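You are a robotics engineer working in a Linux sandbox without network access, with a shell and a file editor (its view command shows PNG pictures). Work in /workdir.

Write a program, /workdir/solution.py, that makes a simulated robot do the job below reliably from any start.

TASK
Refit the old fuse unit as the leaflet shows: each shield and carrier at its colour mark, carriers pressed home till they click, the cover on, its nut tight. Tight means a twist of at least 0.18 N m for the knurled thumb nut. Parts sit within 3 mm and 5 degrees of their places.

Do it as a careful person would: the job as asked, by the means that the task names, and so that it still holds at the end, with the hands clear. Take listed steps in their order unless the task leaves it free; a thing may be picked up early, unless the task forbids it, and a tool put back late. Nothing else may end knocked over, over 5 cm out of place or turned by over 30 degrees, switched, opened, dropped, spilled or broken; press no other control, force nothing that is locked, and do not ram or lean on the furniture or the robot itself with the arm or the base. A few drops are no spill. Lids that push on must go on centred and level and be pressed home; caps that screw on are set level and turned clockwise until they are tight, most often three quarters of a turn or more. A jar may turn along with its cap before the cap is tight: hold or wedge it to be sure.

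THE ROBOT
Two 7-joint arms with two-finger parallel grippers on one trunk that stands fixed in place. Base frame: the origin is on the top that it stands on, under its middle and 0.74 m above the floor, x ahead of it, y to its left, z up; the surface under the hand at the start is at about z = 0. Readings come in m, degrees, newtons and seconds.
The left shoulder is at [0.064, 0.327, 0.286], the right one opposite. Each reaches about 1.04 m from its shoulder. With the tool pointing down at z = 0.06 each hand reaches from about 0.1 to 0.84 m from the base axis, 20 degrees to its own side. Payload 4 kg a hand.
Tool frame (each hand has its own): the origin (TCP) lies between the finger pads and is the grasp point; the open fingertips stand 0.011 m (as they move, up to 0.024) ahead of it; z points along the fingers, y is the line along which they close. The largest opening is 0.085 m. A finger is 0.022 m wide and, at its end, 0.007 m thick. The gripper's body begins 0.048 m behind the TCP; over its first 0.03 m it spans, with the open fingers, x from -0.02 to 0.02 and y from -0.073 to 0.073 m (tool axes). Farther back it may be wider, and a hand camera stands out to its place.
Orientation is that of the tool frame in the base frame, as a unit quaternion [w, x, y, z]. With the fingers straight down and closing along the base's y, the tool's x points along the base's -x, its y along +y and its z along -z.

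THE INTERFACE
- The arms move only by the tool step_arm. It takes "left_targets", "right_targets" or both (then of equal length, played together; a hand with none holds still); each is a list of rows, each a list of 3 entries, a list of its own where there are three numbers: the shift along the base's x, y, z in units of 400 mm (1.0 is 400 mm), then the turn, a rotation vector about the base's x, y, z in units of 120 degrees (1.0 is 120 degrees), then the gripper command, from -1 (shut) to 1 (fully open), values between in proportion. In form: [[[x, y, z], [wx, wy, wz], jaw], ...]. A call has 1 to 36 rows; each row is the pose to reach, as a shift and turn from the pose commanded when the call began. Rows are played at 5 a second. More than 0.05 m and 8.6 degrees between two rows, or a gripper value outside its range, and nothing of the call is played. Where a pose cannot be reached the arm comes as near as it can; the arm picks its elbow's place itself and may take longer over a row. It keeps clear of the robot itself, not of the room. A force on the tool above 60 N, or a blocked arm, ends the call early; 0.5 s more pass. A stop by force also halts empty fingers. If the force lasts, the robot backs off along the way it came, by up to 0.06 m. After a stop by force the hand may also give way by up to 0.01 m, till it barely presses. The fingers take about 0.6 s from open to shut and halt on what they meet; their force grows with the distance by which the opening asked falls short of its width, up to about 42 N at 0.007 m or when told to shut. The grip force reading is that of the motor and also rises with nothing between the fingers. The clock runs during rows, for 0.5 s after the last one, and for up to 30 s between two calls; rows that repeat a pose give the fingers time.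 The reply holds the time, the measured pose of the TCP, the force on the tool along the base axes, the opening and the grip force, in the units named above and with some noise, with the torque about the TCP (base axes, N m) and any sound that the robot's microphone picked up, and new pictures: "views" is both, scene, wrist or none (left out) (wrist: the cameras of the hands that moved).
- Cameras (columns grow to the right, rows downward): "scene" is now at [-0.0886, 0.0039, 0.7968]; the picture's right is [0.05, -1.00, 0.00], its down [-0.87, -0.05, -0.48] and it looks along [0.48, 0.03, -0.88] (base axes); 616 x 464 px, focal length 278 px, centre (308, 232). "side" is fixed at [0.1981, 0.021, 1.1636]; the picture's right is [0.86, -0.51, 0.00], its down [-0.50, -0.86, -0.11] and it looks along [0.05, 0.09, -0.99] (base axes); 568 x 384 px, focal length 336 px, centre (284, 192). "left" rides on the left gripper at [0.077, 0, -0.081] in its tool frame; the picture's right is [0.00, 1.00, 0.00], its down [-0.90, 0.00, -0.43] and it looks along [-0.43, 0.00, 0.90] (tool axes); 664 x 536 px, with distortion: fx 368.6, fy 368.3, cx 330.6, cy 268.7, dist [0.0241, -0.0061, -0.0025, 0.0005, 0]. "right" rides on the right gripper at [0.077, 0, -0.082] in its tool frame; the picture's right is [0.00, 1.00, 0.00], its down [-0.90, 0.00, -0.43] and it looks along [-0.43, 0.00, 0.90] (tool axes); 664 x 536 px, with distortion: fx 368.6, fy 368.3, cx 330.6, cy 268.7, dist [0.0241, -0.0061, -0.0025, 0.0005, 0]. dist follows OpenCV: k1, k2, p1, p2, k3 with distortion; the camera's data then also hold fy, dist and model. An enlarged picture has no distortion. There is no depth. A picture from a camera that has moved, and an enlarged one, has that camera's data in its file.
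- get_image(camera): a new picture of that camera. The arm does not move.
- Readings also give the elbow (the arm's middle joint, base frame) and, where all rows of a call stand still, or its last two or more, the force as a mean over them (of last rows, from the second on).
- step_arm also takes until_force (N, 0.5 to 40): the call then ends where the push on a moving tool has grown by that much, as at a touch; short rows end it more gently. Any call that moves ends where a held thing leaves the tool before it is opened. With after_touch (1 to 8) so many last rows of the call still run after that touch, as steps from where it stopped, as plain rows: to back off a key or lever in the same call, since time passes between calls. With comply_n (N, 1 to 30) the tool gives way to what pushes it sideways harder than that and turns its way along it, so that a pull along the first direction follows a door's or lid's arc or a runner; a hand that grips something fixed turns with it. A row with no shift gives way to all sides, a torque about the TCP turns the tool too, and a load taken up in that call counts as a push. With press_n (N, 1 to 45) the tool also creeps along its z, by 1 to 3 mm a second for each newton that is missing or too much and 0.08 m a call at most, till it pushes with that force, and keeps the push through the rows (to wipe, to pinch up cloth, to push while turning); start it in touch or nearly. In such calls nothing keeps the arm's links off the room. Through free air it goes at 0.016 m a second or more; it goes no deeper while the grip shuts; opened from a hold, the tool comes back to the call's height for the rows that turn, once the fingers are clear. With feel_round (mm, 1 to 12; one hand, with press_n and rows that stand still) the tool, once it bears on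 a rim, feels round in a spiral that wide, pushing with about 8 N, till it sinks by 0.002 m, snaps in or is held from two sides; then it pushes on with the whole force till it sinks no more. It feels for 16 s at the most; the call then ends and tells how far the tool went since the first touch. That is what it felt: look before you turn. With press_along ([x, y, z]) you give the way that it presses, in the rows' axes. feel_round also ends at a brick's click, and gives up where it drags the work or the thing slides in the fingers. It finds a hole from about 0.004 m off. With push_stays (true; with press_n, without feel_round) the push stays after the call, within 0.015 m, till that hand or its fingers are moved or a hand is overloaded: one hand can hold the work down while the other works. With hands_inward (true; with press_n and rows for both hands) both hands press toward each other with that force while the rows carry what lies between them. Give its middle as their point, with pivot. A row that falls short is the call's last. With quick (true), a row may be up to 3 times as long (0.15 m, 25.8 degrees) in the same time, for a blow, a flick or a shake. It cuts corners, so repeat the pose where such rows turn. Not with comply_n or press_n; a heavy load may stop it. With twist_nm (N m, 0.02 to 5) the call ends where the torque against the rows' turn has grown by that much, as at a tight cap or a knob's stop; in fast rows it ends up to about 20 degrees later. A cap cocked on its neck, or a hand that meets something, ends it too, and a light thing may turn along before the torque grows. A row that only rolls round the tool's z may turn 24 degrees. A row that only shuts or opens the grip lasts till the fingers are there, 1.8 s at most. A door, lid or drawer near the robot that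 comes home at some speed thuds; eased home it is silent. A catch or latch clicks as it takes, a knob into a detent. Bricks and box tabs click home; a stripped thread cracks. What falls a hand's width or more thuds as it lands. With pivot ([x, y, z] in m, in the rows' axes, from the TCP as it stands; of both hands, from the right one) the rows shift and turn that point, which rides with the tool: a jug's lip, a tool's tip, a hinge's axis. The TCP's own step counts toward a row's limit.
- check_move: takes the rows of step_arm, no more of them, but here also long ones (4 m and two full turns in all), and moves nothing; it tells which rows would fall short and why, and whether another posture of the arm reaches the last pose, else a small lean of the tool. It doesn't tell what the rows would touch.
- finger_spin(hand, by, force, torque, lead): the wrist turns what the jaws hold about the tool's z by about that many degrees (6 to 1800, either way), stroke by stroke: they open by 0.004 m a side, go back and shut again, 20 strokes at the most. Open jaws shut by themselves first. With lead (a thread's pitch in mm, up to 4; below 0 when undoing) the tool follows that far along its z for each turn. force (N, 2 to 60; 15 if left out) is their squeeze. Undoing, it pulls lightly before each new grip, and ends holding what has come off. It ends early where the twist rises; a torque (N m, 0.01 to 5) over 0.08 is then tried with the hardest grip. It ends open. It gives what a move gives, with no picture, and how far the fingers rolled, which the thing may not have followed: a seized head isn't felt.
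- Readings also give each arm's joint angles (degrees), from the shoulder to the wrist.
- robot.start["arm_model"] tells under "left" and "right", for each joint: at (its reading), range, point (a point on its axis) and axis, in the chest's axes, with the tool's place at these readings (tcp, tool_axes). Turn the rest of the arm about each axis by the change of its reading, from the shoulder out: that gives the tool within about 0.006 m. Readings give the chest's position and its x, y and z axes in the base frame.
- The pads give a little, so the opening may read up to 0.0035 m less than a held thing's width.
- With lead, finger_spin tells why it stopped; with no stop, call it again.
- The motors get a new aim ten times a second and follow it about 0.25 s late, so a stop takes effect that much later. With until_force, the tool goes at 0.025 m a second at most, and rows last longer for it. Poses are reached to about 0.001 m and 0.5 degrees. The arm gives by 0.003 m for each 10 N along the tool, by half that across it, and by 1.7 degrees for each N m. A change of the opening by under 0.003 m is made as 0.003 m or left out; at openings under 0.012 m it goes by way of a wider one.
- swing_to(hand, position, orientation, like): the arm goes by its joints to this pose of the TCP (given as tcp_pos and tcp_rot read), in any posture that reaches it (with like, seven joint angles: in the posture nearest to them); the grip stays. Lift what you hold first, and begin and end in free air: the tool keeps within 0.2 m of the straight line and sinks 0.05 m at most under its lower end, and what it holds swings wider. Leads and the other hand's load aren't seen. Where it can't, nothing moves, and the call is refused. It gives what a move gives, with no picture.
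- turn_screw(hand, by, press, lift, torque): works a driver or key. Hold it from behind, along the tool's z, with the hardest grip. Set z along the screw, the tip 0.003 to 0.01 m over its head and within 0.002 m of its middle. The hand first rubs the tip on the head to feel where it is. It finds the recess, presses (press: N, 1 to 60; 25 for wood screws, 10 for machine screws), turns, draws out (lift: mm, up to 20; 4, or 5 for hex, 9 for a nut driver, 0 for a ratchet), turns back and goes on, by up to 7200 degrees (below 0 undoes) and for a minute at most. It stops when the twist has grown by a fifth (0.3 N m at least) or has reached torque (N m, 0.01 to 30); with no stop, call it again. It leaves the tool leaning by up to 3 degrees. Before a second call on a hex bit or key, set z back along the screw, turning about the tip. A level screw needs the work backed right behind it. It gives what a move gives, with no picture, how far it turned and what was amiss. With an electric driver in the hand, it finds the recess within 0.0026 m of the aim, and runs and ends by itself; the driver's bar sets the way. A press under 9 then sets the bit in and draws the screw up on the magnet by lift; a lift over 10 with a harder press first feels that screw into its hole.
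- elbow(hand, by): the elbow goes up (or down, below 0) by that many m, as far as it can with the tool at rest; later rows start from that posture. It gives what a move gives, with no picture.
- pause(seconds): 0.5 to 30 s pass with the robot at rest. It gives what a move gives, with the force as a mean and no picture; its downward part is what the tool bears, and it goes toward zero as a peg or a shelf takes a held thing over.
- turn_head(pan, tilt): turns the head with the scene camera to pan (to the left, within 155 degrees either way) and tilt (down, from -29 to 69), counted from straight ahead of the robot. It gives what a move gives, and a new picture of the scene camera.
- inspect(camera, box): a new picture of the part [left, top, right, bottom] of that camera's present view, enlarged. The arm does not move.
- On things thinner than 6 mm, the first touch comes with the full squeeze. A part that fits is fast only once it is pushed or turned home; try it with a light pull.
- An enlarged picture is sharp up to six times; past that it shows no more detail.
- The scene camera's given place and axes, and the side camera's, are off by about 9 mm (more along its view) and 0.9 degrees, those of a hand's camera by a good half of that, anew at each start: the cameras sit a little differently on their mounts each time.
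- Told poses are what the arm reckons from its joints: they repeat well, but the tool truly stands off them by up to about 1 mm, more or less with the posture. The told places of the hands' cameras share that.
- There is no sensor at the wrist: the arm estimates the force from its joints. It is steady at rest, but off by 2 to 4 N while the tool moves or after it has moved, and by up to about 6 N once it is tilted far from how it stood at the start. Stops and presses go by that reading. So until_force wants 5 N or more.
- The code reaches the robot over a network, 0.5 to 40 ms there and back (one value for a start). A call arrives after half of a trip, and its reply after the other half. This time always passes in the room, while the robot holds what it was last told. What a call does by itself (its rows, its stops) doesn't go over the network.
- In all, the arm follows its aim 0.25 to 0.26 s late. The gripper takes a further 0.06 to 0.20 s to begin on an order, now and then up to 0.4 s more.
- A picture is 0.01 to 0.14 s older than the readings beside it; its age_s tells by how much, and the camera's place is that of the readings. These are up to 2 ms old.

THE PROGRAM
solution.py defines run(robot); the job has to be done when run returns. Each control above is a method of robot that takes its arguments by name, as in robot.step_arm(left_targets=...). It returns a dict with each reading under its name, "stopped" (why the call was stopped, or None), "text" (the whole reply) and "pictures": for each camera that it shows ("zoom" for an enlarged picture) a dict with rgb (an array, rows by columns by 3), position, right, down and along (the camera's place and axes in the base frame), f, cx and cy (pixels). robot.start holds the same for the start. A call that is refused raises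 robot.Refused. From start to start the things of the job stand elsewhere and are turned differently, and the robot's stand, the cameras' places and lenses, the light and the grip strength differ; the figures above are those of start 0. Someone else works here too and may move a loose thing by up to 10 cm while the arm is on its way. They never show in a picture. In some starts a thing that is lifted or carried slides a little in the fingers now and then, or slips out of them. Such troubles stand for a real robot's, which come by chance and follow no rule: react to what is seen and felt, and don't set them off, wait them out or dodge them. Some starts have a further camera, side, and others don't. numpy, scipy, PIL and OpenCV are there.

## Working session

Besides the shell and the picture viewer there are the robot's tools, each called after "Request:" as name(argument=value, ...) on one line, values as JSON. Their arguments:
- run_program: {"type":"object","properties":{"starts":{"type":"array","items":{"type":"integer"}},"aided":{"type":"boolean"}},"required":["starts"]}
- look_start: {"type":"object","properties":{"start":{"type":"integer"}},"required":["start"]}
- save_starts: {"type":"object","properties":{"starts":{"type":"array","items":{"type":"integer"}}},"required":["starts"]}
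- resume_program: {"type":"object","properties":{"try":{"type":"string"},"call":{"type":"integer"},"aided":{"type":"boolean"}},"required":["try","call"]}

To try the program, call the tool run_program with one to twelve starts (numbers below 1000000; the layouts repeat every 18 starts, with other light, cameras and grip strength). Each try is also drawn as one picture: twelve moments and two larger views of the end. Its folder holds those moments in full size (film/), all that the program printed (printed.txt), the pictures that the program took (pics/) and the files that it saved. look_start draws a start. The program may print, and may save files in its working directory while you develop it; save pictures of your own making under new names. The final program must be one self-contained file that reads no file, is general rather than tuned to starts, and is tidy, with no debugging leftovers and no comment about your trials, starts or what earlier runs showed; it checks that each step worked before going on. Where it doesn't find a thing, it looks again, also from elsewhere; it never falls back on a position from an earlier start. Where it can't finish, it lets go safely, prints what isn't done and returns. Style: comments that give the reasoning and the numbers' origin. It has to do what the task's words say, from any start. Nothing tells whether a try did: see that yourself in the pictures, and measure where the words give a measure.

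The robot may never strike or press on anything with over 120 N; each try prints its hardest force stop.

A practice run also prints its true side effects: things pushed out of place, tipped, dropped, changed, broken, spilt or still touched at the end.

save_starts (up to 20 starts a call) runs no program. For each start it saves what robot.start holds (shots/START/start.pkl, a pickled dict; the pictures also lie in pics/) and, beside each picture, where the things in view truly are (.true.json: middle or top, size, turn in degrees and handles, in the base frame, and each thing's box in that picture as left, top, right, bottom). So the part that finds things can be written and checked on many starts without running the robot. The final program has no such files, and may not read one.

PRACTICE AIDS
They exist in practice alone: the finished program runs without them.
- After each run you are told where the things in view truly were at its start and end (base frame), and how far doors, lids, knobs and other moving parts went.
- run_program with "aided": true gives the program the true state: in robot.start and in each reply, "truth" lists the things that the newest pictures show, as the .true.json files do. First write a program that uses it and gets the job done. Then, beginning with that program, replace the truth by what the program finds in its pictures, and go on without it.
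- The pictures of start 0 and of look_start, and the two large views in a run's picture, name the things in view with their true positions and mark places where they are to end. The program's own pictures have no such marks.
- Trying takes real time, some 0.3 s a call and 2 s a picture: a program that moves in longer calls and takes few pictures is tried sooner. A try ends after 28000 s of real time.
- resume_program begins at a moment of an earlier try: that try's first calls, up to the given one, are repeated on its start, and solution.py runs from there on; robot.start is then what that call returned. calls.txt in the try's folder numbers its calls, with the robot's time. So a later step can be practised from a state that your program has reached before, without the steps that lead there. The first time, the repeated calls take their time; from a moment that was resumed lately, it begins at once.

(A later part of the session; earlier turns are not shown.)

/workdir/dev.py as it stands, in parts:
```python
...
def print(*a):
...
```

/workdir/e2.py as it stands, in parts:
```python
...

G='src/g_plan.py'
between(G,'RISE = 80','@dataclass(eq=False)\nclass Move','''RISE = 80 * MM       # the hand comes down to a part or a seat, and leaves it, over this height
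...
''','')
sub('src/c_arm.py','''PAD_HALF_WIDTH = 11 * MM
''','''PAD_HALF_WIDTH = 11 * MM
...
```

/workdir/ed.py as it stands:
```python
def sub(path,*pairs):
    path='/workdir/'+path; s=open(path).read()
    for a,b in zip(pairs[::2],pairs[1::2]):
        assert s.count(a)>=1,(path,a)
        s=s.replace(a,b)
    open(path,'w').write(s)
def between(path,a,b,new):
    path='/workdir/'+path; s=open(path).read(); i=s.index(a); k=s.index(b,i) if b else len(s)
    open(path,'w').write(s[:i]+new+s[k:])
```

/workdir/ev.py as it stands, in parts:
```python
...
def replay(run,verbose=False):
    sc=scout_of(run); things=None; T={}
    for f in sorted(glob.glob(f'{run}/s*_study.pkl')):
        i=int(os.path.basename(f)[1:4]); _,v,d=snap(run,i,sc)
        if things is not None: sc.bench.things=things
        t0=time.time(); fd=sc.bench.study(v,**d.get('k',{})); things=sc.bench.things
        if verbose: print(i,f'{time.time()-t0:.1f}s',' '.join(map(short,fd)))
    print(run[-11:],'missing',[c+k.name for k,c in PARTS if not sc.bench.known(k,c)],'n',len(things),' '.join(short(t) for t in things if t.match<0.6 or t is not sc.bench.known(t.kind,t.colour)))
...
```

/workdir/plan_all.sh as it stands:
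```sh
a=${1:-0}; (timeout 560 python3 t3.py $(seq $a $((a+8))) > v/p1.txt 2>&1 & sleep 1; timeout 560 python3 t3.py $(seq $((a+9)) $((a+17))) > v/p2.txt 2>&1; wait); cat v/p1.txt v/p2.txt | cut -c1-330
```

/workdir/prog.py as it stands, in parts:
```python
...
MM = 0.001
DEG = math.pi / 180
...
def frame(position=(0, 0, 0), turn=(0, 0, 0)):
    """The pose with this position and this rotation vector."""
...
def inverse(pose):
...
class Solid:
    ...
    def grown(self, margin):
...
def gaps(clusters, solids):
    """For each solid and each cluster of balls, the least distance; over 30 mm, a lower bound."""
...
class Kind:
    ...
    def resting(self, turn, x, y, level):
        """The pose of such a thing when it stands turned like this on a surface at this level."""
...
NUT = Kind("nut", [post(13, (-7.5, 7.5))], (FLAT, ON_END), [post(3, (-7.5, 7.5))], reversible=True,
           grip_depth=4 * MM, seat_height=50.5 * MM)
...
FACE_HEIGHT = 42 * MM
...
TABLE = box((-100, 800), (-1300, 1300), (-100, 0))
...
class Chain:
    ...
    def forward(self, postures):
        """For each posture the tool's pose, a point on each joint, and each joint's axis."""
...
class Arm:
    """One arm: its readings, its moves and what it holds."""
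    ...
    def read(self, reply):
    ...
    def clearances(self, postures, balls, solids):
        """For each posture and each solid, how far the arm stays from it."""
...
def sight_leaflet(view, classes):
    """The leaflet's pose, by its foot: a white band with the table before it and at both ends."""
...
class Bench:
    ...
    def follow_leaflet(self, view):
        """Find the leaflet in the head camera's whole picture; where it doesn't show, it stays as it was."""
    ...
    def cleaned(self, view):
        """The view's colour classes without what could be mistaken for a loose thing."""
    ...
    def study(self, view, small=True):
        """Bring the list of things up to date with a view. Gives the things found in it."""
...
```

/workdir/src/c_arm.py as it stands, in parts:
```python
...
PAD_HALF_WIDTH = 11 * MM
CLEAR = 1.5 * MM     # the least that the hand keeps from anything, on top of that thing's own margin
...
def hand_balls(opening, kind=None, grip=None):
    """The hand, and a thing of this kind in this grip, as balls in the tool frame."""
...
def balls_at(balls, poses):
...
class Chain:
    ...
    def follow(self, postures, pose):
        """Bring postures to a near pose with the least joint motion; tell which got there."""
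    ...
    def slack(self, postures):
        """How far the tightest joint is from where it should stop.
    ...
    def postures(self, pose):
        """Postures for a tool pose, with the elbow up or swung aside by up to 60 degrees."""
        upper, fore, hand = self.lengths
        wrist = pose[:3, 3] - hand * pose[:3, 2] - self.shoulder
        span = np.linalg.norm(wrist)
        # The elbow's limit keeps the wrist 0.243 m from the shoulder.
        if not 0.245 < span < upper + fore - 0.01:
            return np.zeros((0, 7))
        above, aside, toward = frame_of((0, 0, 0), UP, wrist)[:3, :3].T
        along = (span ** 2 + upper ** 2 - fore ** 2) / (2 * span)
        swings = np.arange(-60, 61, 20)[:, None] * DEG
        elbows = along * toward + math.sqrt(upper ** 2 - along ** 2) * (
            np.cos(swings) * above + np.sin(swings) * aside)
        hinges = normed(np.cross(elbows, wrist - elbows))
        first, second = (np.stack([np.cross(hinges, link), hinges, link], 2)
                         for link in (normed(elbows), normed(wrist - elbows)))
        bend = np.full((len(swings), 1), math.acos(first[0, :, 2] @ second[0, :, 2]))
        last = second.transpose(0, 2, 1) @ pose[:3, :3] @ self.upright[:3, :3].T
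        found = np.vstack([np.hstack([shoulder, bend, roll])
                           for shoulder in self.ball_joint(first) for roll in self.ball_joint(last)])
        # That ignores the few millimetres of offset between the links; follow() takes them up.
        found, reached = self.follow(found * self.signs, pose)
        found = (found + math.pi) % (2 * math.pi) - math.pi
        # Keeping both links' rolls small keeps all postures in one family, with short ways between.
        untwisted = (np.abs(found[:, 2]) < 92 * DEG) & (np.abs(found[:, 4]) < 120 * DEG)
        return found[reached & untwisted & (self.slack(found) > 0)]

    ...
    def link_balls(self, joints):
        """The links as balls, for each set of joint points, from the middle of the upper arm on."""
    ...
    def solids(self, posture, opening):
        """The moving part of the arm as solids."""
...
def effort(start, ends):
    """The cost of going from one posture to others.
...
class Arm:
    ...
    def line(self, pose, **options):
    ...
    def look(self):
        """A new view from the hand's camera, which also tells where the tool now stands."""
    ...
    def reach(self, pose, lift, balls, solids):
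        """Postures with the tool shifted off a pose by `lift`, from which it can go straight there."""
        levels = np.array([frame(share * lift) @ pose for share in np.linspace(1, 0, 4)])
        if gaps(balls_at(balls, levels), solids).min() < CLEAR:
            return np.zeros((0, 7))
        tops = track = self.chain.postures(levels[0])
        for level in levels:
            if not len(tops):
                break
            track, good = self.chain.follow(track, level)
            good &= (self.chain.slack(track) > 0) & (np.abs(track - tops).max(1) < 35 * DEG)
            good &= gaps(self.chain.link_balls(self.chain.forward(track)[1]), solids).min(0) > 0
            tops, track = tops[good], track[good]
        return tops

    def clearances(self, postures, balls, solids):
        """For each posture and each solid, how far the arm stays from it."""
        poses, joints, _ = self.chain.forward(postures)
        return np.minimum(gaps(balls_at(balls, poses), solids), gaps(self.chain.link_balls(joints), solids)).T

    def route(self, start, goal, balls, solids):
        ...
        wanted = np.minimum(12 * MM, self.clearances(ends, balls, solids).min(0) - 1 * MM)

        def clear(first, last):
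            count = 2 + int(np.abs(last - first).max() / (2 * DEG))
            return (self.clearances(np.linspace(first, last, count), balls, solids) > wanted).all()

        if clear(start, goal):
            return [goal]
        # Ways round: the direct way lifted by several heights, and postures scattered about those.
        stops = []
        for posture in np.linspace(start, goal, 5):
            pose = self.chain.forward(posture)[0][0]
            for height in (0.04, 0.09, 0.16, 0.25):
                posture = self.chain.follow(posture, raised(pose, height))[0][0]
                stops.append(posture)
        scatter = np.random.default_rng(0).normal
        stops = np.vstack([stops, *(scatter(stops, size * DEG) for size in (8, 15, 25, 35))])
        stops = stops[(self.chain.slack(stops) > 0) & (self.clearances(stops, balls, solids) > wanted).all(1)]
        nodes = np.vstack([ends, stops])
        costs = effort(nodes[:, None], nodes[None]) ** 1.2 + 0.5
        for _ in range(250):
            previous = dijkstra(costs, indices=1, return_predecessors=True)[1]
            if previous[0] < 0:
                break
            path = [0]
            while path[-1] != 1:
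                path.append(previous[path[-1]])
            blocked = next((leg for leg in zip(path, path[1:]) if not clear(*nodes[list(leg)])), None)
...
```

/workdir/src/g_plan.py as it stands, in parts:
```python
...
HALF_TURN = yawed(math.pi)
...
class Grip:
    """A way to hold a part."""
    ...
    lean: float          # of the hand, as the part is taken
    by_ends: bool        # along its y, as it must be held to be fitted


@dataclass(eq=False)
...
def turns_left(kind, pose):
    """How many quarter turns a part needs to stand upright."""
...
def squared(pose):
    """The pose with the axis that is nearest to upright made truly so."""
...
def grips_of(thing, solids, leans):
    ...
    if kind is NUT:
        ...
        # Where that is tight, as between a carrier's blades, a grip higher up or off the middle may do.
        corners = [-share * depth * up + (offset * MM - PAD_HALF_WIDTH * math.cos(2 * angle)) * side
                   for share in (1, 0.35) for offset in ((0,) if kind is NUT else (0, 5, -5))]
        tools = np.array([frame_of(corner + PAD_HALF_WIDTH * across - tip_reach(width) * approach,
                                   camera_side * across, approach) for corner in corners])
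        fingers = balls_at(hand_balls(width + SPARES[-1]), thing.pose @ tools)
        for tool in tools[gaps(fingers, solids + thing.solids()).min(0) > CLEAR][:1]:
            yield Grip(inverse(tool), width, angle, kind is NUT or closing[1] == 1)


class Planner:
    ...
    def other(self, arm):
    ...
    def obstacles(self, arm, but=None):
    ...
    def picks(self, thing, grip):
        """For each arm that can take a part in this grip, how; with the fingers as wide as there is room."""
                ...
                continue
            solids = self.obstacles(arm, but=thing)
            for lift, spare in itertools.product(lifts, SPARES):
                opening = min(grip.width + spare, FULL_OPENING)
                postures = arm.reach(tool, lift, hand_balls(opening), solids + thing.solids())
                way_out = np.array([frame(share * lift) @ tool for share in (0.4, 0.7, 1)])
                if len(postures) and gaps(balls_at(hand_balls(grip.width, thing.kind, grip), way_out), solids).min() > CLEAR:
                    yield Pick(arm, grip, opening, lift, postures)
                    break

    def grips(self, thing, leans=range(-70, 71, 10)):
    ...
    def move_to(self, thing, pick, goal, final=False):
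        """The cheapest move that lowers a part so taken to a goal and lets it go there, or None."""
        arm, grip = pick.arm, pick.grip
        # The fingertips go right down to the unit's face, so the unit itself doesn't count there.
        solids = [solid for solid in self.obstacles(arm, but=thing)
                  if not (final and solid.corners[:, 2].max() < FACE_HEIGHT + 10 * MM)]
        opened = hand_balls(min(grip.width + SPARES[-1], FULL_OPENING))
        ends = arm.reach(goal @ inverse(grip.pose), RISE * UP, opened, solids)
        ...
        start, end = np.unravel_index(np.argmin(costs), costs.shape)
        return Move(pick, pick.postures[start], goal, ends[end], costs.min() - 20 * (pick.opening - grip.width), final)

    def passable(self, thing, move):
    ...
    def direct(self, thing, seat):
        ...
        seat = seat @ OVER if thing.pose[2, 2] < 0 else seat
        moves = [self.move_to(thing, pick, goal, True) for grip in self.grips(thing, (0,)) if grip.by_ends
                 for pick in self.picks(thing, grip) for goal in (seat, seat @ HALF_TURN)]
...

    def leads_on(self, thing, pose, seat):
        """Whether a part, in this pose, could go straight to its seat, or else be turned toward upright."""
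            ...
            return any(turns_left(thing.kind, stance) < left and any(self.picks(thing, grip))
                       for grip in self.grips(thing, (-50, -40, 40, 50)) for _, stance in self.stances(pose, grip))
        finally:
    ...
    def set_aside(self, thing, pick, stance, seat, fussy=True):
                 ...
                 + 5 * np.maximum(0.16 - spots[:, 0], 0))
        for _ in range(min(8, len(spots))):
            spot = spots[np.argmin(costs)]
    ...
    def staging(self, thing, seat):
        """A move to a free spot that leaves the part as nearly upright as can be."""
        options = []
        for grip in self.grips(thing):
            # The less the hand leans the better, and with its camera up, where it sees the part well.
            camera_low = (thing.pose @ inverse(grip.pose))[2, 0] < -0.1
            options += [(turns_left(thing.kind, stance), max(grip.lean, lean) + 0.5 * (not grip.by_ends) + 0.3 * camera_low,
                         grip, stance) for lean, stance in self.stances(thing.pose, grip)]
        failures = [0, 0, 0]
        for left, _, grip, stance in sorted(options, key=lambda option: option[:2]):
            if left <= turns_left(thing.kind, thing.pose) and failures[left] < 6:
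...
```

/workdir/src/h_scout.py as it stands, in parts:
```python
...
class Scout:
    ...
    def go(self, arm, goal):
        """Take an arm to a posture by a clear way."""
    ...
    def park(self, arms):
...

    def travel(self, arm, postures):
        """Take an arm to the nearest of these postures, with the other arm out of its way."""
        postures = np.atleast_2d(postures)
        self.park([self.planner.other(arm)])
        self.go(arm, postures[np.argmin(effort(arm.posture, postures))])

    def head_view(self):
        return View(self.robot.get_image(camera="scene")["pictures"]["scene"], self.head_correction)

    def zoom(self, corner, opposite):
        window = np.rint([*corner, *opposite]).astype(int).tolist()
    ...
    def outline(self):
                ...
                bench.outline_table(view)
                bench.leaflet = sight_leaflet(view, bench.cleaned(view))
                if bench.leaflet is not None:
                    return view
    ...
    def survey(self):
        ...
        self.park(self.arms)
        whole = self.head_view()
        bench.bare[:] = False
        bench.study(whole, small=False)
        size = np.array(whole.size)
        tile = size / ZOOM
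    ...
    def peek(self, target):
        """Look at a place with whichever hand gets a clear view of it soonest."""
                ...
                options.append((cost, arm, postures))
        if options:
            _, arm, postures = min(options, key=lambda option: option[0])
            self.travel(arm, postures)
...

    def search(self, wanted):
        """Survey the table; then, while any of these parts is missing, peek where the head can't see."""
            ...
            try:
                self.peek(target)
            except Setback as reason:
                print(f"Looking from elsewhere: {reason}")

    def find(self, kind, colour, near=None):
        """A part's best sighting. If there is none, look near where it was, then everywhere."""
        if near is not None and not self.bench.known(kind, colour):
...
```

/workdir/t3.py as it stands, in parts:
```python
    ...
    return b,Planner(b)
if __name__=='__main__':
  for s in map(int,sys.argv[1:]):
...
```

```bash
cd /workdir && export OMP_NUM_THREADS=1 OPENBLAS_NUM_THREADS=1; cat > t15.py <<'E'
import prog,t3,runpy,sys
from t3 import *
old=Arm.route; n=[0]
def route(self,start,goal,balls,solids):
    t0=time.time(); r=old(self,start,goal,balls,solids)
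    if r is None:
        C=self.clearances(np.array([start,goal]),balls,solids); L=self.clearances(np.linspace(start,goal,40),balls,solids)
        P=self.chain.forward(np.array([start,goal]))[0]
        print(self.side,f'{time.time()-t0:.1f}s',np.rint(start/DEG),np.rint(goal/DEG),P[:,:3,3].ravel(),P[0,:3,2],[(i,round(C[0,i]*1e3),round(C[1,i]*1e3),round(L[:,i].min()*1e3)) for i in range(len(solids)) if L[:,i].min()<.012]); n[0]+=1
        if n[0]>1: sys.exit()
    return r
Arm.route=route
src=open('t3.py').read(); exec(src[src.index("if __name__"):])
E
for s in 5 9 13 26 27 30; do echo == $s; timeout 100 python3 t15.py $s 2>&1 | cut -c1-330; done
```

```text
== 5
right 9.0s [161.  67. -70. 142.  28.  41.  93.] [ 15.  42.  67. 143.   8.  16.  86.] [ 0.07 -0.48  0.11  0.15 -0.61  0.12] [ 0.75 -0.15 -0.64] [(0, 34, 80, -32), (5, 40, 166, -96), (10, 20, 38, -55), (11, 35, 50, -41), (13, 141, 52, -25), (14, 136, 82, -15), (15, 35, 40, -15), (16, 38, 33, -21), (18, 53, 52, -17), (25, 121, 70, 
Traceback (most recent call last):
  File "/workdir/t15.py", line 13, in <module>
    src=open('t3.py').read(); exec(src[src.index("if __name__"):])
                              ~~~~^^^^^^^^^^^^^^^^^^^^^^^^^^^^^^^^
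  File "<string>", line 12, in <module>
  File "/workdir/prog.py", line 1580, in next_move
    move = self.direct(thing, seat) or self.staging(thing, seat)
                                       ~~~~~~~~~~~~^^^^^^^^^^^^^
  File "/workdir/prog.py", line 1573, in staging
    move = self.set_aside(thing, pick, stance, seat)
  File "/workdir/prog.py", line 1557, in set_aside
    if (not fussy or self.leads_on(thing, move.goal, seat)) and self.passable(thing, move):
                                                                ~~~~~~~~~~~~~^^^^^^^^^^^^^
  File "/workdir/prog.py", line 1498, in passable
    return arm.route(move.start, move.end, balls, self.obstacles(arm, but=thing) + [CLUTTER]) is not None
           ~~~~~~~~~^^^^^^^^^^^^^^^^^^^^^^^^^^^^^^^^^^^^^^^^^^^^^^^^^^^^^^^^^^^^^^^^^^^^^^^^^
  File "/workdir/t15.py", line 9, in route
    print(self.side,f'{time.time()-t0:.1f}s',np.rint(start/DEG),np.rint(goal/DEG),P[:,:3,3].ravel(),P[0,:3,2],[(i,round(C[0,i]*1e3),round(C[1,i]*1e3),round(L[:,i].min()*1e3)) for i in range(len(solids)) if L[:,i].min()<.012]); n[0]+=1
                                                                                                                                                                                                                                   ~^^^
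TypeError: 'int' object is not subscriptable
== 9
left 4.0s [ 140.   64.   46.   94.   28.   45. -120.] [ 54.  39.   0.  97. -20.  69. -28.] [ 0.12 -0.2   0.1   0.19 -0.02  0.12] [ 0.84 -0.21 -0.5 ] [(0, 80, 80, -11), (5, 48, 118, -92), (10, 8, 90, 8), (47, 134, 77, -5), (48, 3, 38, -2), (62, 20, 20, -41)]
Traceback (most recent call last):
  File "/workdir/t15.py", line 13, in <module>
    src=open('t3.py').read(); exec(src[src.index("if __name__"):])
                              ~~~~^^^^^^^^^^^^^^^^^^^^^^^^^^^^^^^^
  File "<string>", line 12, in <module>
  File "/workdir/prog.py", line 1580, in next_move
    move = self.direct(thing, seat) or self.staging(thing, seat)
                                       ~~~~~~~~~~~~^^^^^^^^^^^^^
  File "/workdir/prog.py", line 1573, in staging
    move = self.set_aside(thing, pick, stance, seat)
  File "/workdir/prog.py", line 1557, in set_aside
    if (not fussy or self.leads_on(thing, move.goal, seat)) and self.passable(thing, move):
                                                                ~~~~~~~~~~~~~^^^^^^^^^^^^^
  File "/workdir/prog.py", line 1498, in passable
    return arm.route(move.start, move.end, balls, self.obstacles(arm, but=thing) + [CLUTTER]) is not None
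           ~~~~~~~~~^^^^^^^^^^^^^^^^^^^^^^^^^^^^^^^^^^^^^^^^^^^^^^^^^^^^^^^^^^^^^^^^^^^^^^^^^
  File "/workdir/t15.py", line 9, in route
    print(self.side,f'{time.time()-t0:.1f}s',np.rint(start/DEG),np.rint(goal/DEG),P[:,:3,3].ravel(),P[0,:3,2],[(i,round(C[0,i]*1e3),round(C[1,i]*1e3),round(L[:,i].min()*1e3)) for i in range(len(solids)) if L[:,i].min()<.012]); n[0]+=1
                                                                                                                                                                                                                                   ~^^^
TypeError: 'int' object is not subscriptable
== 13
13 219 31s | R(l10)<8R R(l30w/){17s}R(l50)R R(l40)R(l50)R R(l50)R R<8 | | |
== 26
left 2.0s [149.  68.  69. 103. -15.  42. -83.] [ 62.  47.   0.  86. -16.  84. -18.] [ 0.13 -0.14  0.11  0.15 -0.03  0.12] [ 0.76 -0.09 -0.64] [(0, 80, 76, -36), (5, 28, 71, -90), (47, 48, 40, -1), (61, 20, 20, -45)]
Traceback (most recent call last):
  File "/workdir/t15.py", line 13, in <module>
    src=open('t3.py').read(); exec(src[src.index("if __name__"):])
                              ~~~~^^^^^^^^^^^^^^^^^^^^^^^^^^^^^^^^
  File "<string>", line 12, in <module>
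  File "/workdir/prog.py", line 1580, in next_move
    move = self.direct(thing, seat) or self.staging(thing, seat)
                                       ~~~~~~~~~~~~^^^^^^^^^^^^^
  File "/workdir/prog.py", line 1573, in staging
    move = self.set_aside(thing, pick, stance, seat)
  File "/workdir/prog.py", line 1557, in set_aside
    if (not fussy or self.leads_on(thing, move.goal, seat)) and self.passable(thing, move):
                                                                ~~~~~~~~~~~~~^^^^^^^^^^^^^
  File "/workdir/prog.py", line 1498, in passable
    return arm.route(move.start, move.end, balls, self.obstacles(arm, but=thing) + [CLUTTER]) is not None
           ~~~~~~~~~^^^^^^^^^^^^^^^^^^^^^^^^^^^^^^^^^^^^^^^^^^^^^^^^^^^^^^^^^^^^^^^^^^^^^^^^^
  File "/workdir/t15.py", line 9, in route
    print(self.side,f'{time.time()-t0:.1f}s',np.rint(start/DEG),np.rint(goal/DEG),P[:,:3,3].ravel(),P[0,:3,2],[(i,round(C[0,i]*1e3),round(C[1,i]*1e3),round(L[:,i].min()*1e3)) for i in range(len(solids)) if L[:,i].min()<.012]); n[0]+=1
                                                                                                                                                                                                                                   ~^^^
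TypeError: 'int' object is not subscriptable
== 27
left 7.1s [134.  61.  47.  85.  10.  59.  71.] [ 52.  42.   0.  98. -34.  70. 147.] [ 0.12 -0.18  0.11  0.16 -0.06  0.12] [ 0.77  0.02 -0.64] [(0, 80, 80, -16), (5, 19, 83, -92), (12, 8, 36, -5), (48, 0, 36, -27), (62, 20, 20, -41)]
Traceback (most recent call last):
  File "/workdir/t15.py", line 13, in <module>
    src=open('t3.py').read(); exec(src[src.index("if __name__"):])
                              ~~~~^^^^^^^^^^^^^^^^^^^^^^^^^^^^^^^^
  File "<string>", line 12, in <module>
  File "/workdir/prog.py", line 1580, in next_move
    move = self.direct(thing, seat) or self.staging(thing, seat)
                                       ~~~~~~~~~~~~^^^^^^^^^^^^^
  File "/workdir/prog.py", line 1573, in staging
    move = self.set_aside(thing, pick, stance, seat)
  File "/workdir/prog.py", line 1557, in set_aside
    if (not fussy or self.leads_on(thing, move.goal, seat)) and self.passable(thing, move):
                                                                ~~~~~~~~~~~~~^^^^^^^^^^^^^
  File "/workdir/prog.py", line 1498, in passable
    return arm.route(move.start, move.end, balls, self.obstacles(arm, but=thing) + [CLUTTER]) is not None
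           ~~~~~~~~~^^^^^^^^^^^^^^^^^^^^^^^^^^^^^^^^^^^^^^^^^^^^^^^^^^^^^^^^^^^^^^^^^^^^^^^^^
  File "/workdir/t15.py", line 9, in route
    print(self.side,f'{time.time()-t0:.1f}s',np.rint(start/DEG),np.rint(goal/DEG),P[:,:3,3].ravel(),P[0,:3,2],[(i,round(C[0,i]*1e3),round(C[1,i]*1e3),round(L[:,i].min()*1e3)) for i in range(len(solids)) if L[:,i].min()<.012]); n[0]+=1
                                                                                                                                                                                                                                   ~^^^
TypeError: 'int' object is not subscriptable
== 30
left 1.3s [149.  67.  70. 109. -22.  27. -66.] [ 65.  34.   0. 118.  32.  62.  23.] [ 0.13 -0.18  0.11  0.29  0.17  0.12] [ 0.71 -0.28 -0.64] [(0, 80, 80, -9), (5, 6, 87, -87), (13, 74, 72, -16), (14, 86, 101, -11), (18, 90, 76, 1), (31, 162, 61, 5), (62, 20, 20, -41)]
Traceback (most recent call last):
  File "/workdir/t15.py", line 13, in <module>
    src=open('t3.py').read(); exec(src[src.index("if __name__"):])
                              ~~~~^^^^^^^^^^^^^^^^^^^^^^^^^^^^^^^^
  File "<string>", line 12, in <module>
  File "/workdir/prog.py", line 1580, in next_move
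    move = self.direct(thing, seat) or self.staging(thing, seat)
                                       ~~~~~~~~~~~~^^^^^^^^^^^^^
  File "/workdir/prog.py", line 1573, in staging
    move = self.set_aside(thing, pick, stance, seat)
  File "/workdir/prog.py", line 1557, in set_aside
    if (not fussy or self.leads_on(thing, move.goal, seat)) and self.passable(thing, move):
                                                                ~~~~~~~~~~~~~^^^^^^^^^^^^^
  File "/workdir/prog.py", line 1498, in passable
    return arm.route(move.start, move.end, balls, self.obstacles(arm, but=thing) + [CLUTTER]) is not None
           ~~~~~~~~~^^^^^^^^^^^^^^^^^^^^^^^^^^^^^^^^^^^^^^^^^^^^^^^^^^^^^^^^^^^^^^^^^^^^^^^^^
  File "/workdir/t15.py", line 9, in route
    print(self.side,f'{time.time()-t0:.1f}s',np.rint(start/DEG),np.rint(goal/DEG),P[:,:3,3].ravel(),P[0,:3,2],[(i,round(C[0,i]*1e3),round(C[1,i]*1e3),round(L[:,i].min()*1e3)) for i in range(len(solids)) if L[:,i].min()<.012]); n[0]+=1
                                                                                                                                                                                                                                   ~^^^
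TypeError: 'int' object is not subscriptable
```

```bash
cd /workdir && export OMP_NUM_THREADS=1 OPENBLAS_NUM_THREADS=1; cat > e3.py <<'E'
from ed import *
A='src/c_arm.py'; G='src/g_plan.py'
sub(A,'''        # Keeping both links' rolls small keeps all postures in one family, with short ways between.
        untwisted = (np.abs(found[:, 2]) < 92 * DEG) & (np.abs(found[:, 4]) < 120 * DEG)
''','''        # Keeping the shoulder's turn and both links' rolls small keeps all postures in one family,
        # with short ways between them, and none that reaches round behind the mast.
        untwisted = (np.abs(found[:, [0, 2, 4]]) < np.array([128, 92, 120]) * DEG).all(1)
''','for _ in range(250):','for _ in range(150):')
sub(G,'''        corners = [-share * depth * up + (offset * MM - PAD_HALF_WIDTH * math.cos(2 * angle)) * side
                   for share in (1, 0.35) for offset in ((0,) if kind is NUT else (0, 5, -5))]
''','''        variants = list(itertools.product((0,) if kind is NUT else (0, 5 * MM, -5 * MM, -9 * MM), (1, 0.35)))
        corners = [-share * depth * up + (offset - PAD_HALF_WIDTH * math.cos(2 * angle)) * side
                   for offset, share in variants]
''','''        for tool in tools[gaps(fingers, solids + thing.solids()).min(0) > CLEAR][:1]:
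            yield Grip(inverse(tool), width, angle, kind is NUT or closing[1] == 1)
''','''        clear = gaps(fingers, solids + thing.solids()).min(0) > CLEAR
        for tool, (offset, share) in itertools.compress(zip(tools, variants), clear):
            yield Grip(inverse(tool), width, angle, kind is NUT or closing[1] == 1, abs(offset) / (5 * MM) + 1 - share)
''','''    by_ends: bool        # along its y, as it must be held to be fitted
''','''    by_ends: bool        # along its y, as it must be held to be fitted
    flaw: float          # 0 for a deep grip on its middle, about 1 for each way in which it is not
''','''costs.min() - 20 * (pick.opening - grip.width), final)''','''
                    costs.min() - 60 * (pick.opening - grip.width), final)''','''ends[end], 
''','''ends[end],
''')
between(G,'''        moves = [self.move_to(thing, pick, goal, True)''','''    def leads_on(''','''        grips = sorted((grip for grip in self.grips(thing, (0,)) if grip.by_ends and grip.flaw <= 1),
                       key=lambda grip: grip.flaw)
        for _, alike in itertools.groupby(grips, lambda grip: grip.flaw):
            moves = [self.move_to(thing, pick, goal, True) for grip in alike
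                     for pick in self.picks(thing, grip) for goal in (seat, seat @ HALF_TURN)]
            for move in sorted(filter(None, moves), key=lambda move: move.cost):
                if self.passable(thing, move):
                    return move
        return None

    def stances(self, thing, grip):
        """How a part held so can be stood on the table: as it is, or a quarter turn about the closing line.

        Gives the hand's lean there, and the part's rotation.
        """
        tool = squared(thing.pose) @ inverse(grip.pose)
        for quarter in (0, -1, 1):
            turned = tool @ frame(turn=(0, quarter * math.pi / 2, 0))
            stance = thing.kind.resting(turned @ grip.pose, 0, 0, 0)
            lowest = (balls_at(hand_balls(grip.width), (stance @ inverse(grip.pose))[None])[0] @ [0, 0, 1, -1]).min()
            lean = math.acos(np.clip(-turned[2, 2], -1, 1))
            if lean < 71 * DEG and lowest > CLEAR:
                yield lean, stance

''')
sub(G,'self.stances(pose, grip))','self.stances(thing, grip))')
between(G,'''        options = []
        for grip in self.grips(thing):''','''        failures = [0, 0, 0]''','''        options = []
        for grip in self.grips(thing):
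            # The less the hand leans the better, and with its camera up, where it sees the part well.
            camera_low = (thing.pose @ inverse(grip.pose))[2, 0] < -0.1
            drawbacks = grip.flaw + 0.5 * (not grip.by_ends) + 0.3 * camera_low
            options += [(turns_left(thing.kind, stance), max(grip.lean, lean) + drawbacks, grip, stance)
                        for lean, stance in self.stances(thing, grip)]
''')
sub(G,'''        for _ in range(min(8, len(spots))):''','''        blocked = 0
        for _ in range(min(8, len(spots))):''','''                if (not fussy or self.leads_on(thing, move.goal, seat)) and self.passable(thing, move):
                    return move
''','''                if not fussy or self.leads_on(thing, move.goal, seat):
                    if self.passable(thing, move):
                        return move
                    blocked += 1
                    if blocked > 1:    # then the trouble lies at the start
                        return None
''')
E
python3 e3.py; bash plan_all.sh 18; bash plan_all.sh 0
```

```text
18 208 12s R(l30w/)R L(l40)L | L(l0)L(l40/)L L(l20w/)R(l50w)R | | nu:R(l20/)R |
19 273 19s R(l10w/)R L(l30)L L(l10)L | L(l50w)L(l40w)L L(l10)L(l40)L R(l50)R R(l0w)R(l40)R | co:L(l10/)L | nu:L(l10/)L |
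20 200 10s L(l20w)L | R(l20)R R(l50w)R(l40w)R R(l50)R | | |
21 201 10s R(l30/)R L(l30)L | R(l30/)R(l50)R R(l20/)R(l50)R | | |
22 188 10s L(l20w/)<14L R(l20w)R R(l10/)R | R(l30)<8R R(l50)<8R | | |
23 214 10s L(l20)L L(l0w)L | R(l20)R R(l50)R R(l50)R R(l50w)R | | |
24 182 7s R(l40/)R | L(l0)L(l40)L R(l50)R | | |
25 198 13s L(l30)L | R(l40w)R R(l20)R R(l50)R R(l50)R | | |
26 229 29s R(l10/)R L(l30)L | L(l30/)L(l50)L L(l50w)L L(l0w)L(l0w){14s}L(l40w)L | | nu:R(l30/)R |
27 211 19s L(l40/)L R(l30/)R | L(l40)L L(l10)L(l0){10s}L(l50)L | | |
28 238 13s R(l10)R | R(l20)R R(l50)R R(l40w)R(l50w)R R(l0)<14R(l20)R | | nu:R(l10)R |
29 184 9s R(l10/)R | R(l0)R(l50)R R(l30)R | | |
30 203 17s L(l30/)L | L(l20/)L(l0){8s}L(l50)L R(l40w)R(l50w)R R(l20)<14R | | |
31 241 25s R(l20)R | R(l0w)R R(l40)R R(l30/)R(l50)R R(l50){6s}R R<8 | | |
32 190 12s L(l30)L | L(l0)L(l50)L L(l20)R(l50)R R(l50)R | | |
33 180 7s L<14 | R(l30)R R(l50)R R(l50)R | | |
34 269 23s R(l10/)R L(l20)L | L(l30)L R(l40)R L(l50)L L(l10)L R(l10)R R(l20w){8s}R(l50w)R | co:L(l10/)L | |
35 178 8s R(l20/)R L(l10)L | L(l40)L L(l50)L R(l50)R | | |
0 221 13s R(l40/)<8R L<8 L(l10)L | L(l20)L(l50)L R(l50)R | | nu:L(l10/)L |
1 233 17s R(l30w/)R L(l20)L L<8 | R(l30){5s}R L(l0)L(l40)L R(l60/)R R(l0w)R(l40)R | | nu:L(l20/)L |
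2 181 8s | R(l40)R R(l0w)R(l50)R R(l50)R R(l0w)R | | |
3 167 6s R(l30w/)R L(l30/)L | L(l50)L R(l50)R | | |
4 196 10s R(l10)R L(l30/)L | L(l40)L L(l20)L[NOROUTETrue01] | | nu:R(l20)R |
5 196 10s R(l10w)R | R(l20)R R(l50/)R R(l30)R | | |
6 184 9s L(l20/)L R(l10)R R(l10)R | R(l50)R R(l50)R | | |
7 201 11s R(l10)R | R(l20w)R(l50)R R(l40)R R(l50)R R(l50)R | | |
8 184 8s R(l10/)R L(l10/)L L<14 | L(l50)L R(l20)R R(l50)R | | nu:L(l10/)L |
9 221 10s R(l20/)L L(l20)L L(l10)L | L(l30/)L(l60/)L L(l50)L | | |
10 184 9s R(l50/)<14R | L(l10)L L(l50)L R(l30)R R(l30)R | | |
11 181 9s | R(l50)R R(l0w)R(l40)R | | |
12 201 9s | R(l20)R R(l20)R R(l0)R(l50)R | | |
13 219 14s | R(l0w)R R(l30w/)R(l40)R R(l40)R(l50)R R(l50)R R<8 | | |
14 224 12s L(l30/)L L(l10)L L(l0w)L | L(l10)R(l50/)R L(l0)L(l40)L L(l50)L | | |
15 178 10s | R(l0)R(l50)R R(l50)R R(l50)R | | |
16 246 15s L(l10)L L(l40/)L L(l40)L | L(l30)L L(l40)L R(l50)<14R L(l10)L R(l10)R R(l20)R | | |
17 184 6s R(l10/)R | L(l40)L L(l50)L R(l50)R | | |
```

```bash
cd /workdir && export OMP_NUM_THREADS=1 OPENBLAS_NUM_THREADS=1; sed -i 's/n\[0\]+=1/sys.exit()/; /if n\[0\]>1/d' t15.py; python3 t15.py 4 | cut -c1-600; sed -n '/def route/,/return None/p' src/c_arm.py | head -5
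```

```text
left 0.4s [  85.   69.  -43.   97.  -79. -107.   25.] [ 77.  44.   0.  75.  -0.  61. -59.] [ 0.16 -0.21  0.12  0.18 -0.22  0.13] [ 0.89 -0.29 -0.34] [(5, 3, 102, 3), (10, 14, 40, -82), (11, 36, 48, -15), (12, 26, 25, -99), (51, 3, 3, -101), (65, 34, 50, -2)]
    def route(self, start, goal, balls, solids):
        """Postures that lead to the goal along straight joint lines clear of the solids, or None."""
        ends = np.array([start, goal])
        # 12 mm to spare, except round solids that the ends themselves are nearer to.
        wanted = np.minimum(12 * MM, self.clearances(ends, balls, solids).min(0) - 1 * MM)
```

```bash
cd /workdir && export OMP_NUM_THREADS=1 OPENBLAS_NUM_THREADS=1; cat > e4.py <<'E'
from ed import *
A='src/c_arm.py'; G='src/g_plan.py'; H='src/h_scout.py'
between(A,'''        tops = track = self.chain.postures(levels[0])''','''    def clearances(''','''        tops = track = self.chain.postures(levels[0])
        if not len(tops):
            return tops
        room = np.full(len(tops), np.inf)
        for level in levels:
            track, good = self.chain.follow(track, level)
            good &= (self.chain.slack(track) > 0) & (np.abs(track - tops).max(1) < 35 * DEG)
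            links = self.chain.link_balls(self.chain.forward(track)[1])
            room = np.minimum(room, np.where(good, gaps(links, solids).min(0), -1))
        # Postures that are much more cramped than the best are left out.
        return tops[room > np.clip(0.7 * room.max(), 0, 20 * MM)]

''')
sub(A,'''        # Ways round: the direct way lifted by several heights, and postures scattered about those.
        stops = []
        for posture in np.linspace(start, goal, 5):
''','''        # Ways round: the direct way with the hand drawn in and pointing down, the direct way
        # lifted by several heights, and postures scattered about those.
        stops = []
        for posture in np.linspace(start, goal, 5):
            stops.append(np.array([posture[0], *np.radians([20, 0, 90, 0, 70]), posture[6]]))
''')
between(G,'''        # The fingertips go right down''','''        opened = ''','''        solids = self.obstacles(arm, but=thing)
        if final:
            # The fingertips go right down to the unit's face, so the unit itself doesn't count.
            solids = [solid for solid in solids if solid.corners[:, 2].max() > FACE_HEIGHT + 10 * MM]
        else:
            # There is a choice of spots, so take one with room to spare.
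            solids = [solid if solid is TABLE else solid.grown(15 * MM) for solid in solids]
''')
between(H,'''    def travel(''','''    def head_view(''','''    def travel(self, arm, postures):
        """Take an arm to the nearest of these postures, with the other arm out of its way."""
        postures = np.atleast_2d(postures)
        self.park([self.planner.other(arm)])
        self.go(arm, postures[np.argmin(effort(arm.posture, postures))])

''')
sub(H,'''    def zoom(self''','''    def glance(self):
        """Bring the large things up to date, since someone may have moved them into the arms' way."""
        view = self.head_view()
        self.bench.follow_leaflet(view)
        self.bench.study(view, small=False)
        return view

    def zoom(self''','''                bench.leaflet = sight_leaflet(view, bench.cleaned(view))
''','''                bench.follow_leaflet(view)
''','''        whole = self.head_view()
        bench.bare[:] = False
        bench.study(whole, small=False)
''','''        bench.bare[:] = False
        whole = self.glance()
''')
between(H,'''        if options:
''','''    def search(''','''        for _, arm, postures in sorted(options, key=lambda option: option[0])[:4]:
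            try:
                self.travel(arm, postures)
            except Setback as reason:
                print(f"Looking from elsewhere: {reason}")
            else:
                self.bench.study(arm.look())
                return

''')
sub(H,'''            try:
                self.peek(target)
            except Setback as reason:
                print(f"Looking from elsewhere: {reason}")

    def find''','''            self.peek(target)

    def find''')
E
python3 e4.py; bash plan_all.sh 0; bash plan_all.sh 36
```

```text
0 231 11s R(l40/)<8R L<8 L(l10)L | L(l20)L(l50)L R(l50)R | | nu:L(l10/)L |
1 239 10s R(l30w/)R L(l20)L L<8 | R(l30)R L(l0)L(l50)L R(l60/)R R(l0w)R(l40)R | | nu:L(l20/)L |
2 180 6s | R(l40)R R(l0w)R(l50)R R(l50)R R(l0w)R | | |
3 171 4s R(l30w/)R L(l30/)L | L(l50)L R(l50)R | | |
4 185 10s R(l10)R L(l30/)L | L(l40)L L(l20)L | | nu:R(l20)R |
5 183 6s R(l10w)R | R(l20)R R(l50/)R R(l30)R | | |
6 194 7s L(l20/)L R(l10)R L(l20)L | R(l50)R R(l50)R | | |
7 196 11s R(l10)R | R(l20w)R(l50)R R(l40)R R(l50)R R(l50)R | | |
8 189 10s R(l10/)R L(l10/)L L<14 | L(l50)L R(l20)R R(l50)R | | nu:L(l10/)L |
9 204 12s R(l20/)L L(l20)L L(l10)L | L(l30/)L(l50/){4s}L L(l50)L | | |
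10 190 8s R(l50/)<14R | L(l10)L L(l50)L R(l30)R R(l30)R | | |
11 184 6s | R(l50)R R(l0w)R(l40)R | | |
12 188 6s | R(l20)R R(l20)R R(l0)R(l50)R | | |
13 220 13s | R(l0w)R R(l30w/)R(l40)R R(l40)R(l50)R R(l50)R R<8 | | |
14 232 15s L(l30/)L L(l10)L L(l0w)L | L(l10)R(l50/)R L(l0)L(l40)L L(l50)L | | |
15 180 9s | R(l0)R(l50)R R(l50)R R(l50)R | | |
16 249 14s L(l10)L L(l40/)L L(l40)L | L(l30)L L(l40)L R(l50)<14R L(l10)L R(l10)R R(l20)R | | |
17 181 9s R(l10/)R | L(l40)L L(l50)L R(l50)R | | |
36 204 11s R(l20/)<14R L(l10)L | L(l0w)L(l40)L R(l50)R | | nu:L(l10)L |
37 257 19s R(l30/)R L(l20)L L(l10)L | R(l50)R R(l30){4s}R(l50)R R(l50)R R(l0)R(l50)R | | nu:L(l10/)L |
38 228 12s L(l20)L | L(l20w/)L(l50)L R(l50w)R(l50w)R R(l50)R R(l0w)R | | |
39 202 10s R(l20/)R R(l10)R L(l30)L | L(l0)L(l50)L R(l50)R | | nu:R(l10)R |
40 191 10s R(l10/)<14R L(l40)L | L(l50/)L L(l0w)R(l50w)R | | nu:L(l10/)L |
41 179 9s R(l0w)R | R(l10)R(l40)R R(l50w)R R(l50)R | | |
42 173 6s L(l20)L R(l40/)R | R(l50)R R(l40)R | | |
43 253 14s R(l0w)R | R(l20w)R(l50w)R R(l50)R R(l20)R(l50)R R(l0)R(l40)R | | |
44 187 8s L(l30)L | L(l20)L R(l50)R R(l0)R(l50)R | | nu:L(l20/)L |
45 182 9s R(l10w/)L L(l20)L | L(l50)L L(l0w)R(l50w)R | | |
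46 189 7s L(l0w)L | L(l10)L R(l50)R R(l20/)R R(l50)<14R | | |
47 184 10s L(l20)L | R(l0)R(l40){4s}R R(l50)R | | |
48 197 9s L(l20)L | R(l50)R R(l50w)R R(l50)R | | nu:R(l10)R |
49 245 17s | R(l0w)R R(l30w/)R(l50)R R(l40)R(l50)R R(l50w)R R<8 | | |
50 203 15s L(l40/)L L(l10)L | L(l50)L L(l30)L L(l40/)L(l50)[NOROUTETrue02]L | | nu:L(l10)L |
51 194 8s L(l30/)L L<14 | R(l20)R R(l50)R R(l50)<14R | | |
52 284 19s L(l20)L R(l10)[NOROUTETrue01]{6s}R R(l10/)R | L(l30)L(l50)L R(l40)R R(l30)R L(l10)L R(l10)R L(l40)L | co:L(l10/)L | |
53 226 11s R(l20w/)R R(l20/)R | L(l10w)L(l40w)L R(l10)R(l40)R L(l50)L | | |
```

```bash
cd /workdir && export OMP_NUM_THREADS=1 OPENBLAS_NUM_THREADS=1; python3 t15.py 50 | cut -c1-500;  python3 t15.py 52 | cut -c1-500
```

```text
left 2.2s [ 55.  51.   0.  79. -33.  77. 140.] [  77.   60.  -48.   96. -101.  -96.   23.] [ 0.19 -0.14  0.11  0.17 -0.14  0.11] [-0.64 -0.02 -0.77] [(10, 36, 63, -36), (12, 122, 59, -34), (51, 101, 31, -49), (65, 27, 27, -30)]
right 2.0s [  78.   64.  -71.   87. -107.  -92.   31.] [ 65.  33.   0. 107. -29.  45. 116.] [-0.03  0.17  0.11  0.14  0.1   0.11] [ 0.34  0.05 -0.94] [(7, 74, 30, -65), (8, 65, 47, -19), (9, 56, 122, -69), (50, 27, 92, -85), (64, 20, 20, 9)]
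```

```bash
cd /workdir && export OMP_NUM_THREADS=1 OPENBLAS_NUM_THREADS=1; cat > e5.py <<'E'
from ed import *
A='src/c_arm.py'
between(A,'''        # Ways round: the direct way with''','''            pose = self.chain.forward(posture)''','''        # Ways round: the direct way with the arm raised high, where the wrist is free to turn; the
        # direct way lifted by several heights; and postures scattered about those.
        stops = []
        for posture in np.linspace(start, goal, 5):
            stops += [np.array([share * posture[0], *np.radians([20, 0, 80]), *posture[4:]]) for share in (1, 0.5)]
''')
E
python3 e5.py; (python3 t3.py 50 52 54 55 56 57 58 59 60 61 62 > v/p1.txt & python3 t3.py 63 64 65 66 67 68 69 70 71 4 > v/p2.txt; wait); cat v/p1.txt v/p2.txt | cut -c1-250
```

```text
50 209 11s L(l40/)L L(l10)L | L(l50)L L(l30)L L(l40/)L(l50)L | | nu:L(l10)L |
52 289 26s L(l20)L R(l10){5s}R R(l10/)R | L(l30)L(l50)L R(l40){4s}R R(l30)R L(l10)L R(l10)R L(l40)L | co:L(l10/)L | |
54 214 14s L(l10)L L(l20)L L(l10)L | R(l40w)R(l50w)R R(l50)R | | nu:R(l20)R |
55 234 16s R(l20/)R L(l10)L L(l10)L | L(l20)L L(l40){6s}L L(l50)L L(l0w)L(l50w)L | | nu:L(l20/)L |
56 180 7s | R(l40)R R(l40)R R(l50)R | | |
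57 170 6s R(l30/)R L(l10)L | R(l50)R R(l50)R | | |
58 205 11s L(l20)L R(l10)R L(l0w)L | L(l20)R(l40)R R(l50)R | | |
59 187 9s R(l0w)<8R | R(l50)R R(l20)R(l50)R R(l50)R | | |
60 157 10s | R(l40){4s}L(l50)L R(l40)R | | |
61 218 18s | R(l40)<8R R(l50)R R(l20)R(l50)R R(l50)R | | |
62 176 11s L(l10)L | L(l30w)<8L(l50w)L R(l40)R R(l50)R | | nu:L(l10)L |
63 194 10s R(l10w/)L L(l30)L L(l10)L L(l10)L | L(l50/)<14L L(l0)L(l20)L | | |
64 191 7s | L(l10)L R(l30)R R(l40w)R R(l50)R | | |
65 176 6s R(l20/)R | R(l0w)R(l50)R R(l40)R | | |
66 180 8s R(l30/)R | R(l40/)R(l50)R R(l50w)R R(l20)R | | |
67 231 14s L(l0w)L L<14 R(l0w)R | R(l0w)R R(l30w/)R(l50w)R R(l50)R R(l40)<8R R<8 | | |
68 239 11s L(l30w/)L L(l20)L | L(l20)L(l40)L L(l0)R(l50)R L(l20/)L(l40)L | | nu:L(l10/)L |
69 193 10s | R(l50)<8R R(l10)R(l50)R R(l40)<8R | | |
70 269 22s R(l10)R L(l40){6s}L R(l10/)R | R(l0)R(l50)R R(l40)R R(l10w)[NOROUTETrue01]R(l40)R L(l10)L R(l10)R R(l20w)R | co:L(l10/)L | |
71 243 16s R(l20)R R(l10/)R | L(l20)L L(l30)L L(l50w)L(l50w)L L(l30){4s}L(l50)L | | |
4 182 11s R(l10)R L(l30/)L | L(l40)L L(l20)L | | nu:R(l20)R |
```

```bash
cd /workdir && cat ex7.py; cut -c1-220 runs/008_start0/printed.txt | head -50; grep -i -E "spin|twist|rolled" runs/007_start0/printed.txt | cut -c1-400 | tail
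```

```text
def run(robot):
    np.set_printoptions(precision=2,suppress=True,linewidth=200)
    x=X.__new__(X); x.r=robot; x.b=Bot(robot); h='right'
    x.b.last=robot.pause(seconds=0.5)
    def yaw(): R=x.b.pose(h)[1]; return np.degrees(np.arctan2(R[1,0],R[0,0]))
    x.b.jaw[h]=-0.15
    for i in range(3):
        x.step(h,[0,0,0],w=(0,0,-2),hold=2); print('free',round(yaw(),1),x.b.last['right_torque'],x.b.last['right_joint angles'][6])
    x.jaw(h,0); print('grip',round(yaw(),1),x.b.last['right_torque'])
    for i in range(30):
        x.step(h,[0,0,0],w=(0,0,-2 if i<15 else -5),hold=2); print(i,round(yaw(),1),x.b.last['right_torque'],x.extra()[0])
free 12.3 [-0.09, 0.08, 0.04] -43.4
free 10.4 [0.04, 0.26, -0.06] -45.0
free 8.5 [-0.08, 0.05, -0.14] -46.6
grip 8.8 [0.06, -0.08, 0.16]
0 7.0 [0.16, -0.19, 0.42] []
1 5.2 [-0.07, -0.02, 0.35] []
2 3.1 [0.2, -0.21, 0.34] []
3 1.1 [-0.07, -0.03, 0.32] []
4 -1.0 [-0.2, -0.01, 0.25] []
5 -3.1 [-0.11, -0.08, 0.25] []
6 -5.2 [0.29, -0.24, 0.28] []
7 -6.9 [-0.28, -0.19, 0.31] []
8 -9.2 [0.17, -0.07, 0.34] []
9 -11.2 [0.04, 0.16, 0.03] []
10 -13.4 [-0.12, -0.04, 0.19] []
11 -15.2 [-0.21, 0.15, 0.11] []
12 -17.6 [-0.35, 0.13, -0.11] []
13 -19.5 [-0.11, -0.01, -0.03] []
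14 -21.7 [-0.09, -0.01, -0.22] []
15 -26.6 [-0.2, -0.02, -0.13] []
16 -31.4 [0.07, -0.12, 0.19] []
17 -35.6 [-0.16, 0.15, 0.49] []
18 -40.7 [0.03, 0.17, 0.41] []
19 -46.2 [-0.34, 0.06, 0.32] []
20 -51.1 [0.04, -0.31, 0.09] []
21 -56.2 [0.22, -0.29, 0.13] []
22 -61.4 [-0.1, -0.06, 0.1] []
23 -66.7 [-0.04, -0.04, -0.02] []
24 -71.9 [0.11, -0.17, -0.24] []
25 -76.8 [-0.06, 0.03, -0.05] []
26 -80.8 [0.27, 0.17, 0.54] []
27 -86.0 [0.16, 0.03, 0.49] []
28 -90.9 [0.09, -0.04, 0.22] []
29 -96.2 [0.2, 0.22, 0.06] []
spin [295.1  74.6 115.8] [1.2, 0.0, 0.4] w 0.036 0.0 t 232.1 ['fingers rolled: 960.0', 'strokes: 6'] ['fingers rolled', 'strokes']
spin [295.6  74.9 114.3] [0.8, -0.3, -0.2] w 0.036 0.0 t 303.8 ['fingers rolled: 900.0', 'strokes: 6'] ['fingers rolled', 'strokes']
spin [295.2  74.9 113. ] [1.4, 0.7, -0.3] w 0.036 0.1 t 365.7 ['fingers rolled: 553.0', 'strokes: 6', 'stopped: the twist at the wrist rose to the torque asked for'] ['fingers rolled', 'strokes']
```

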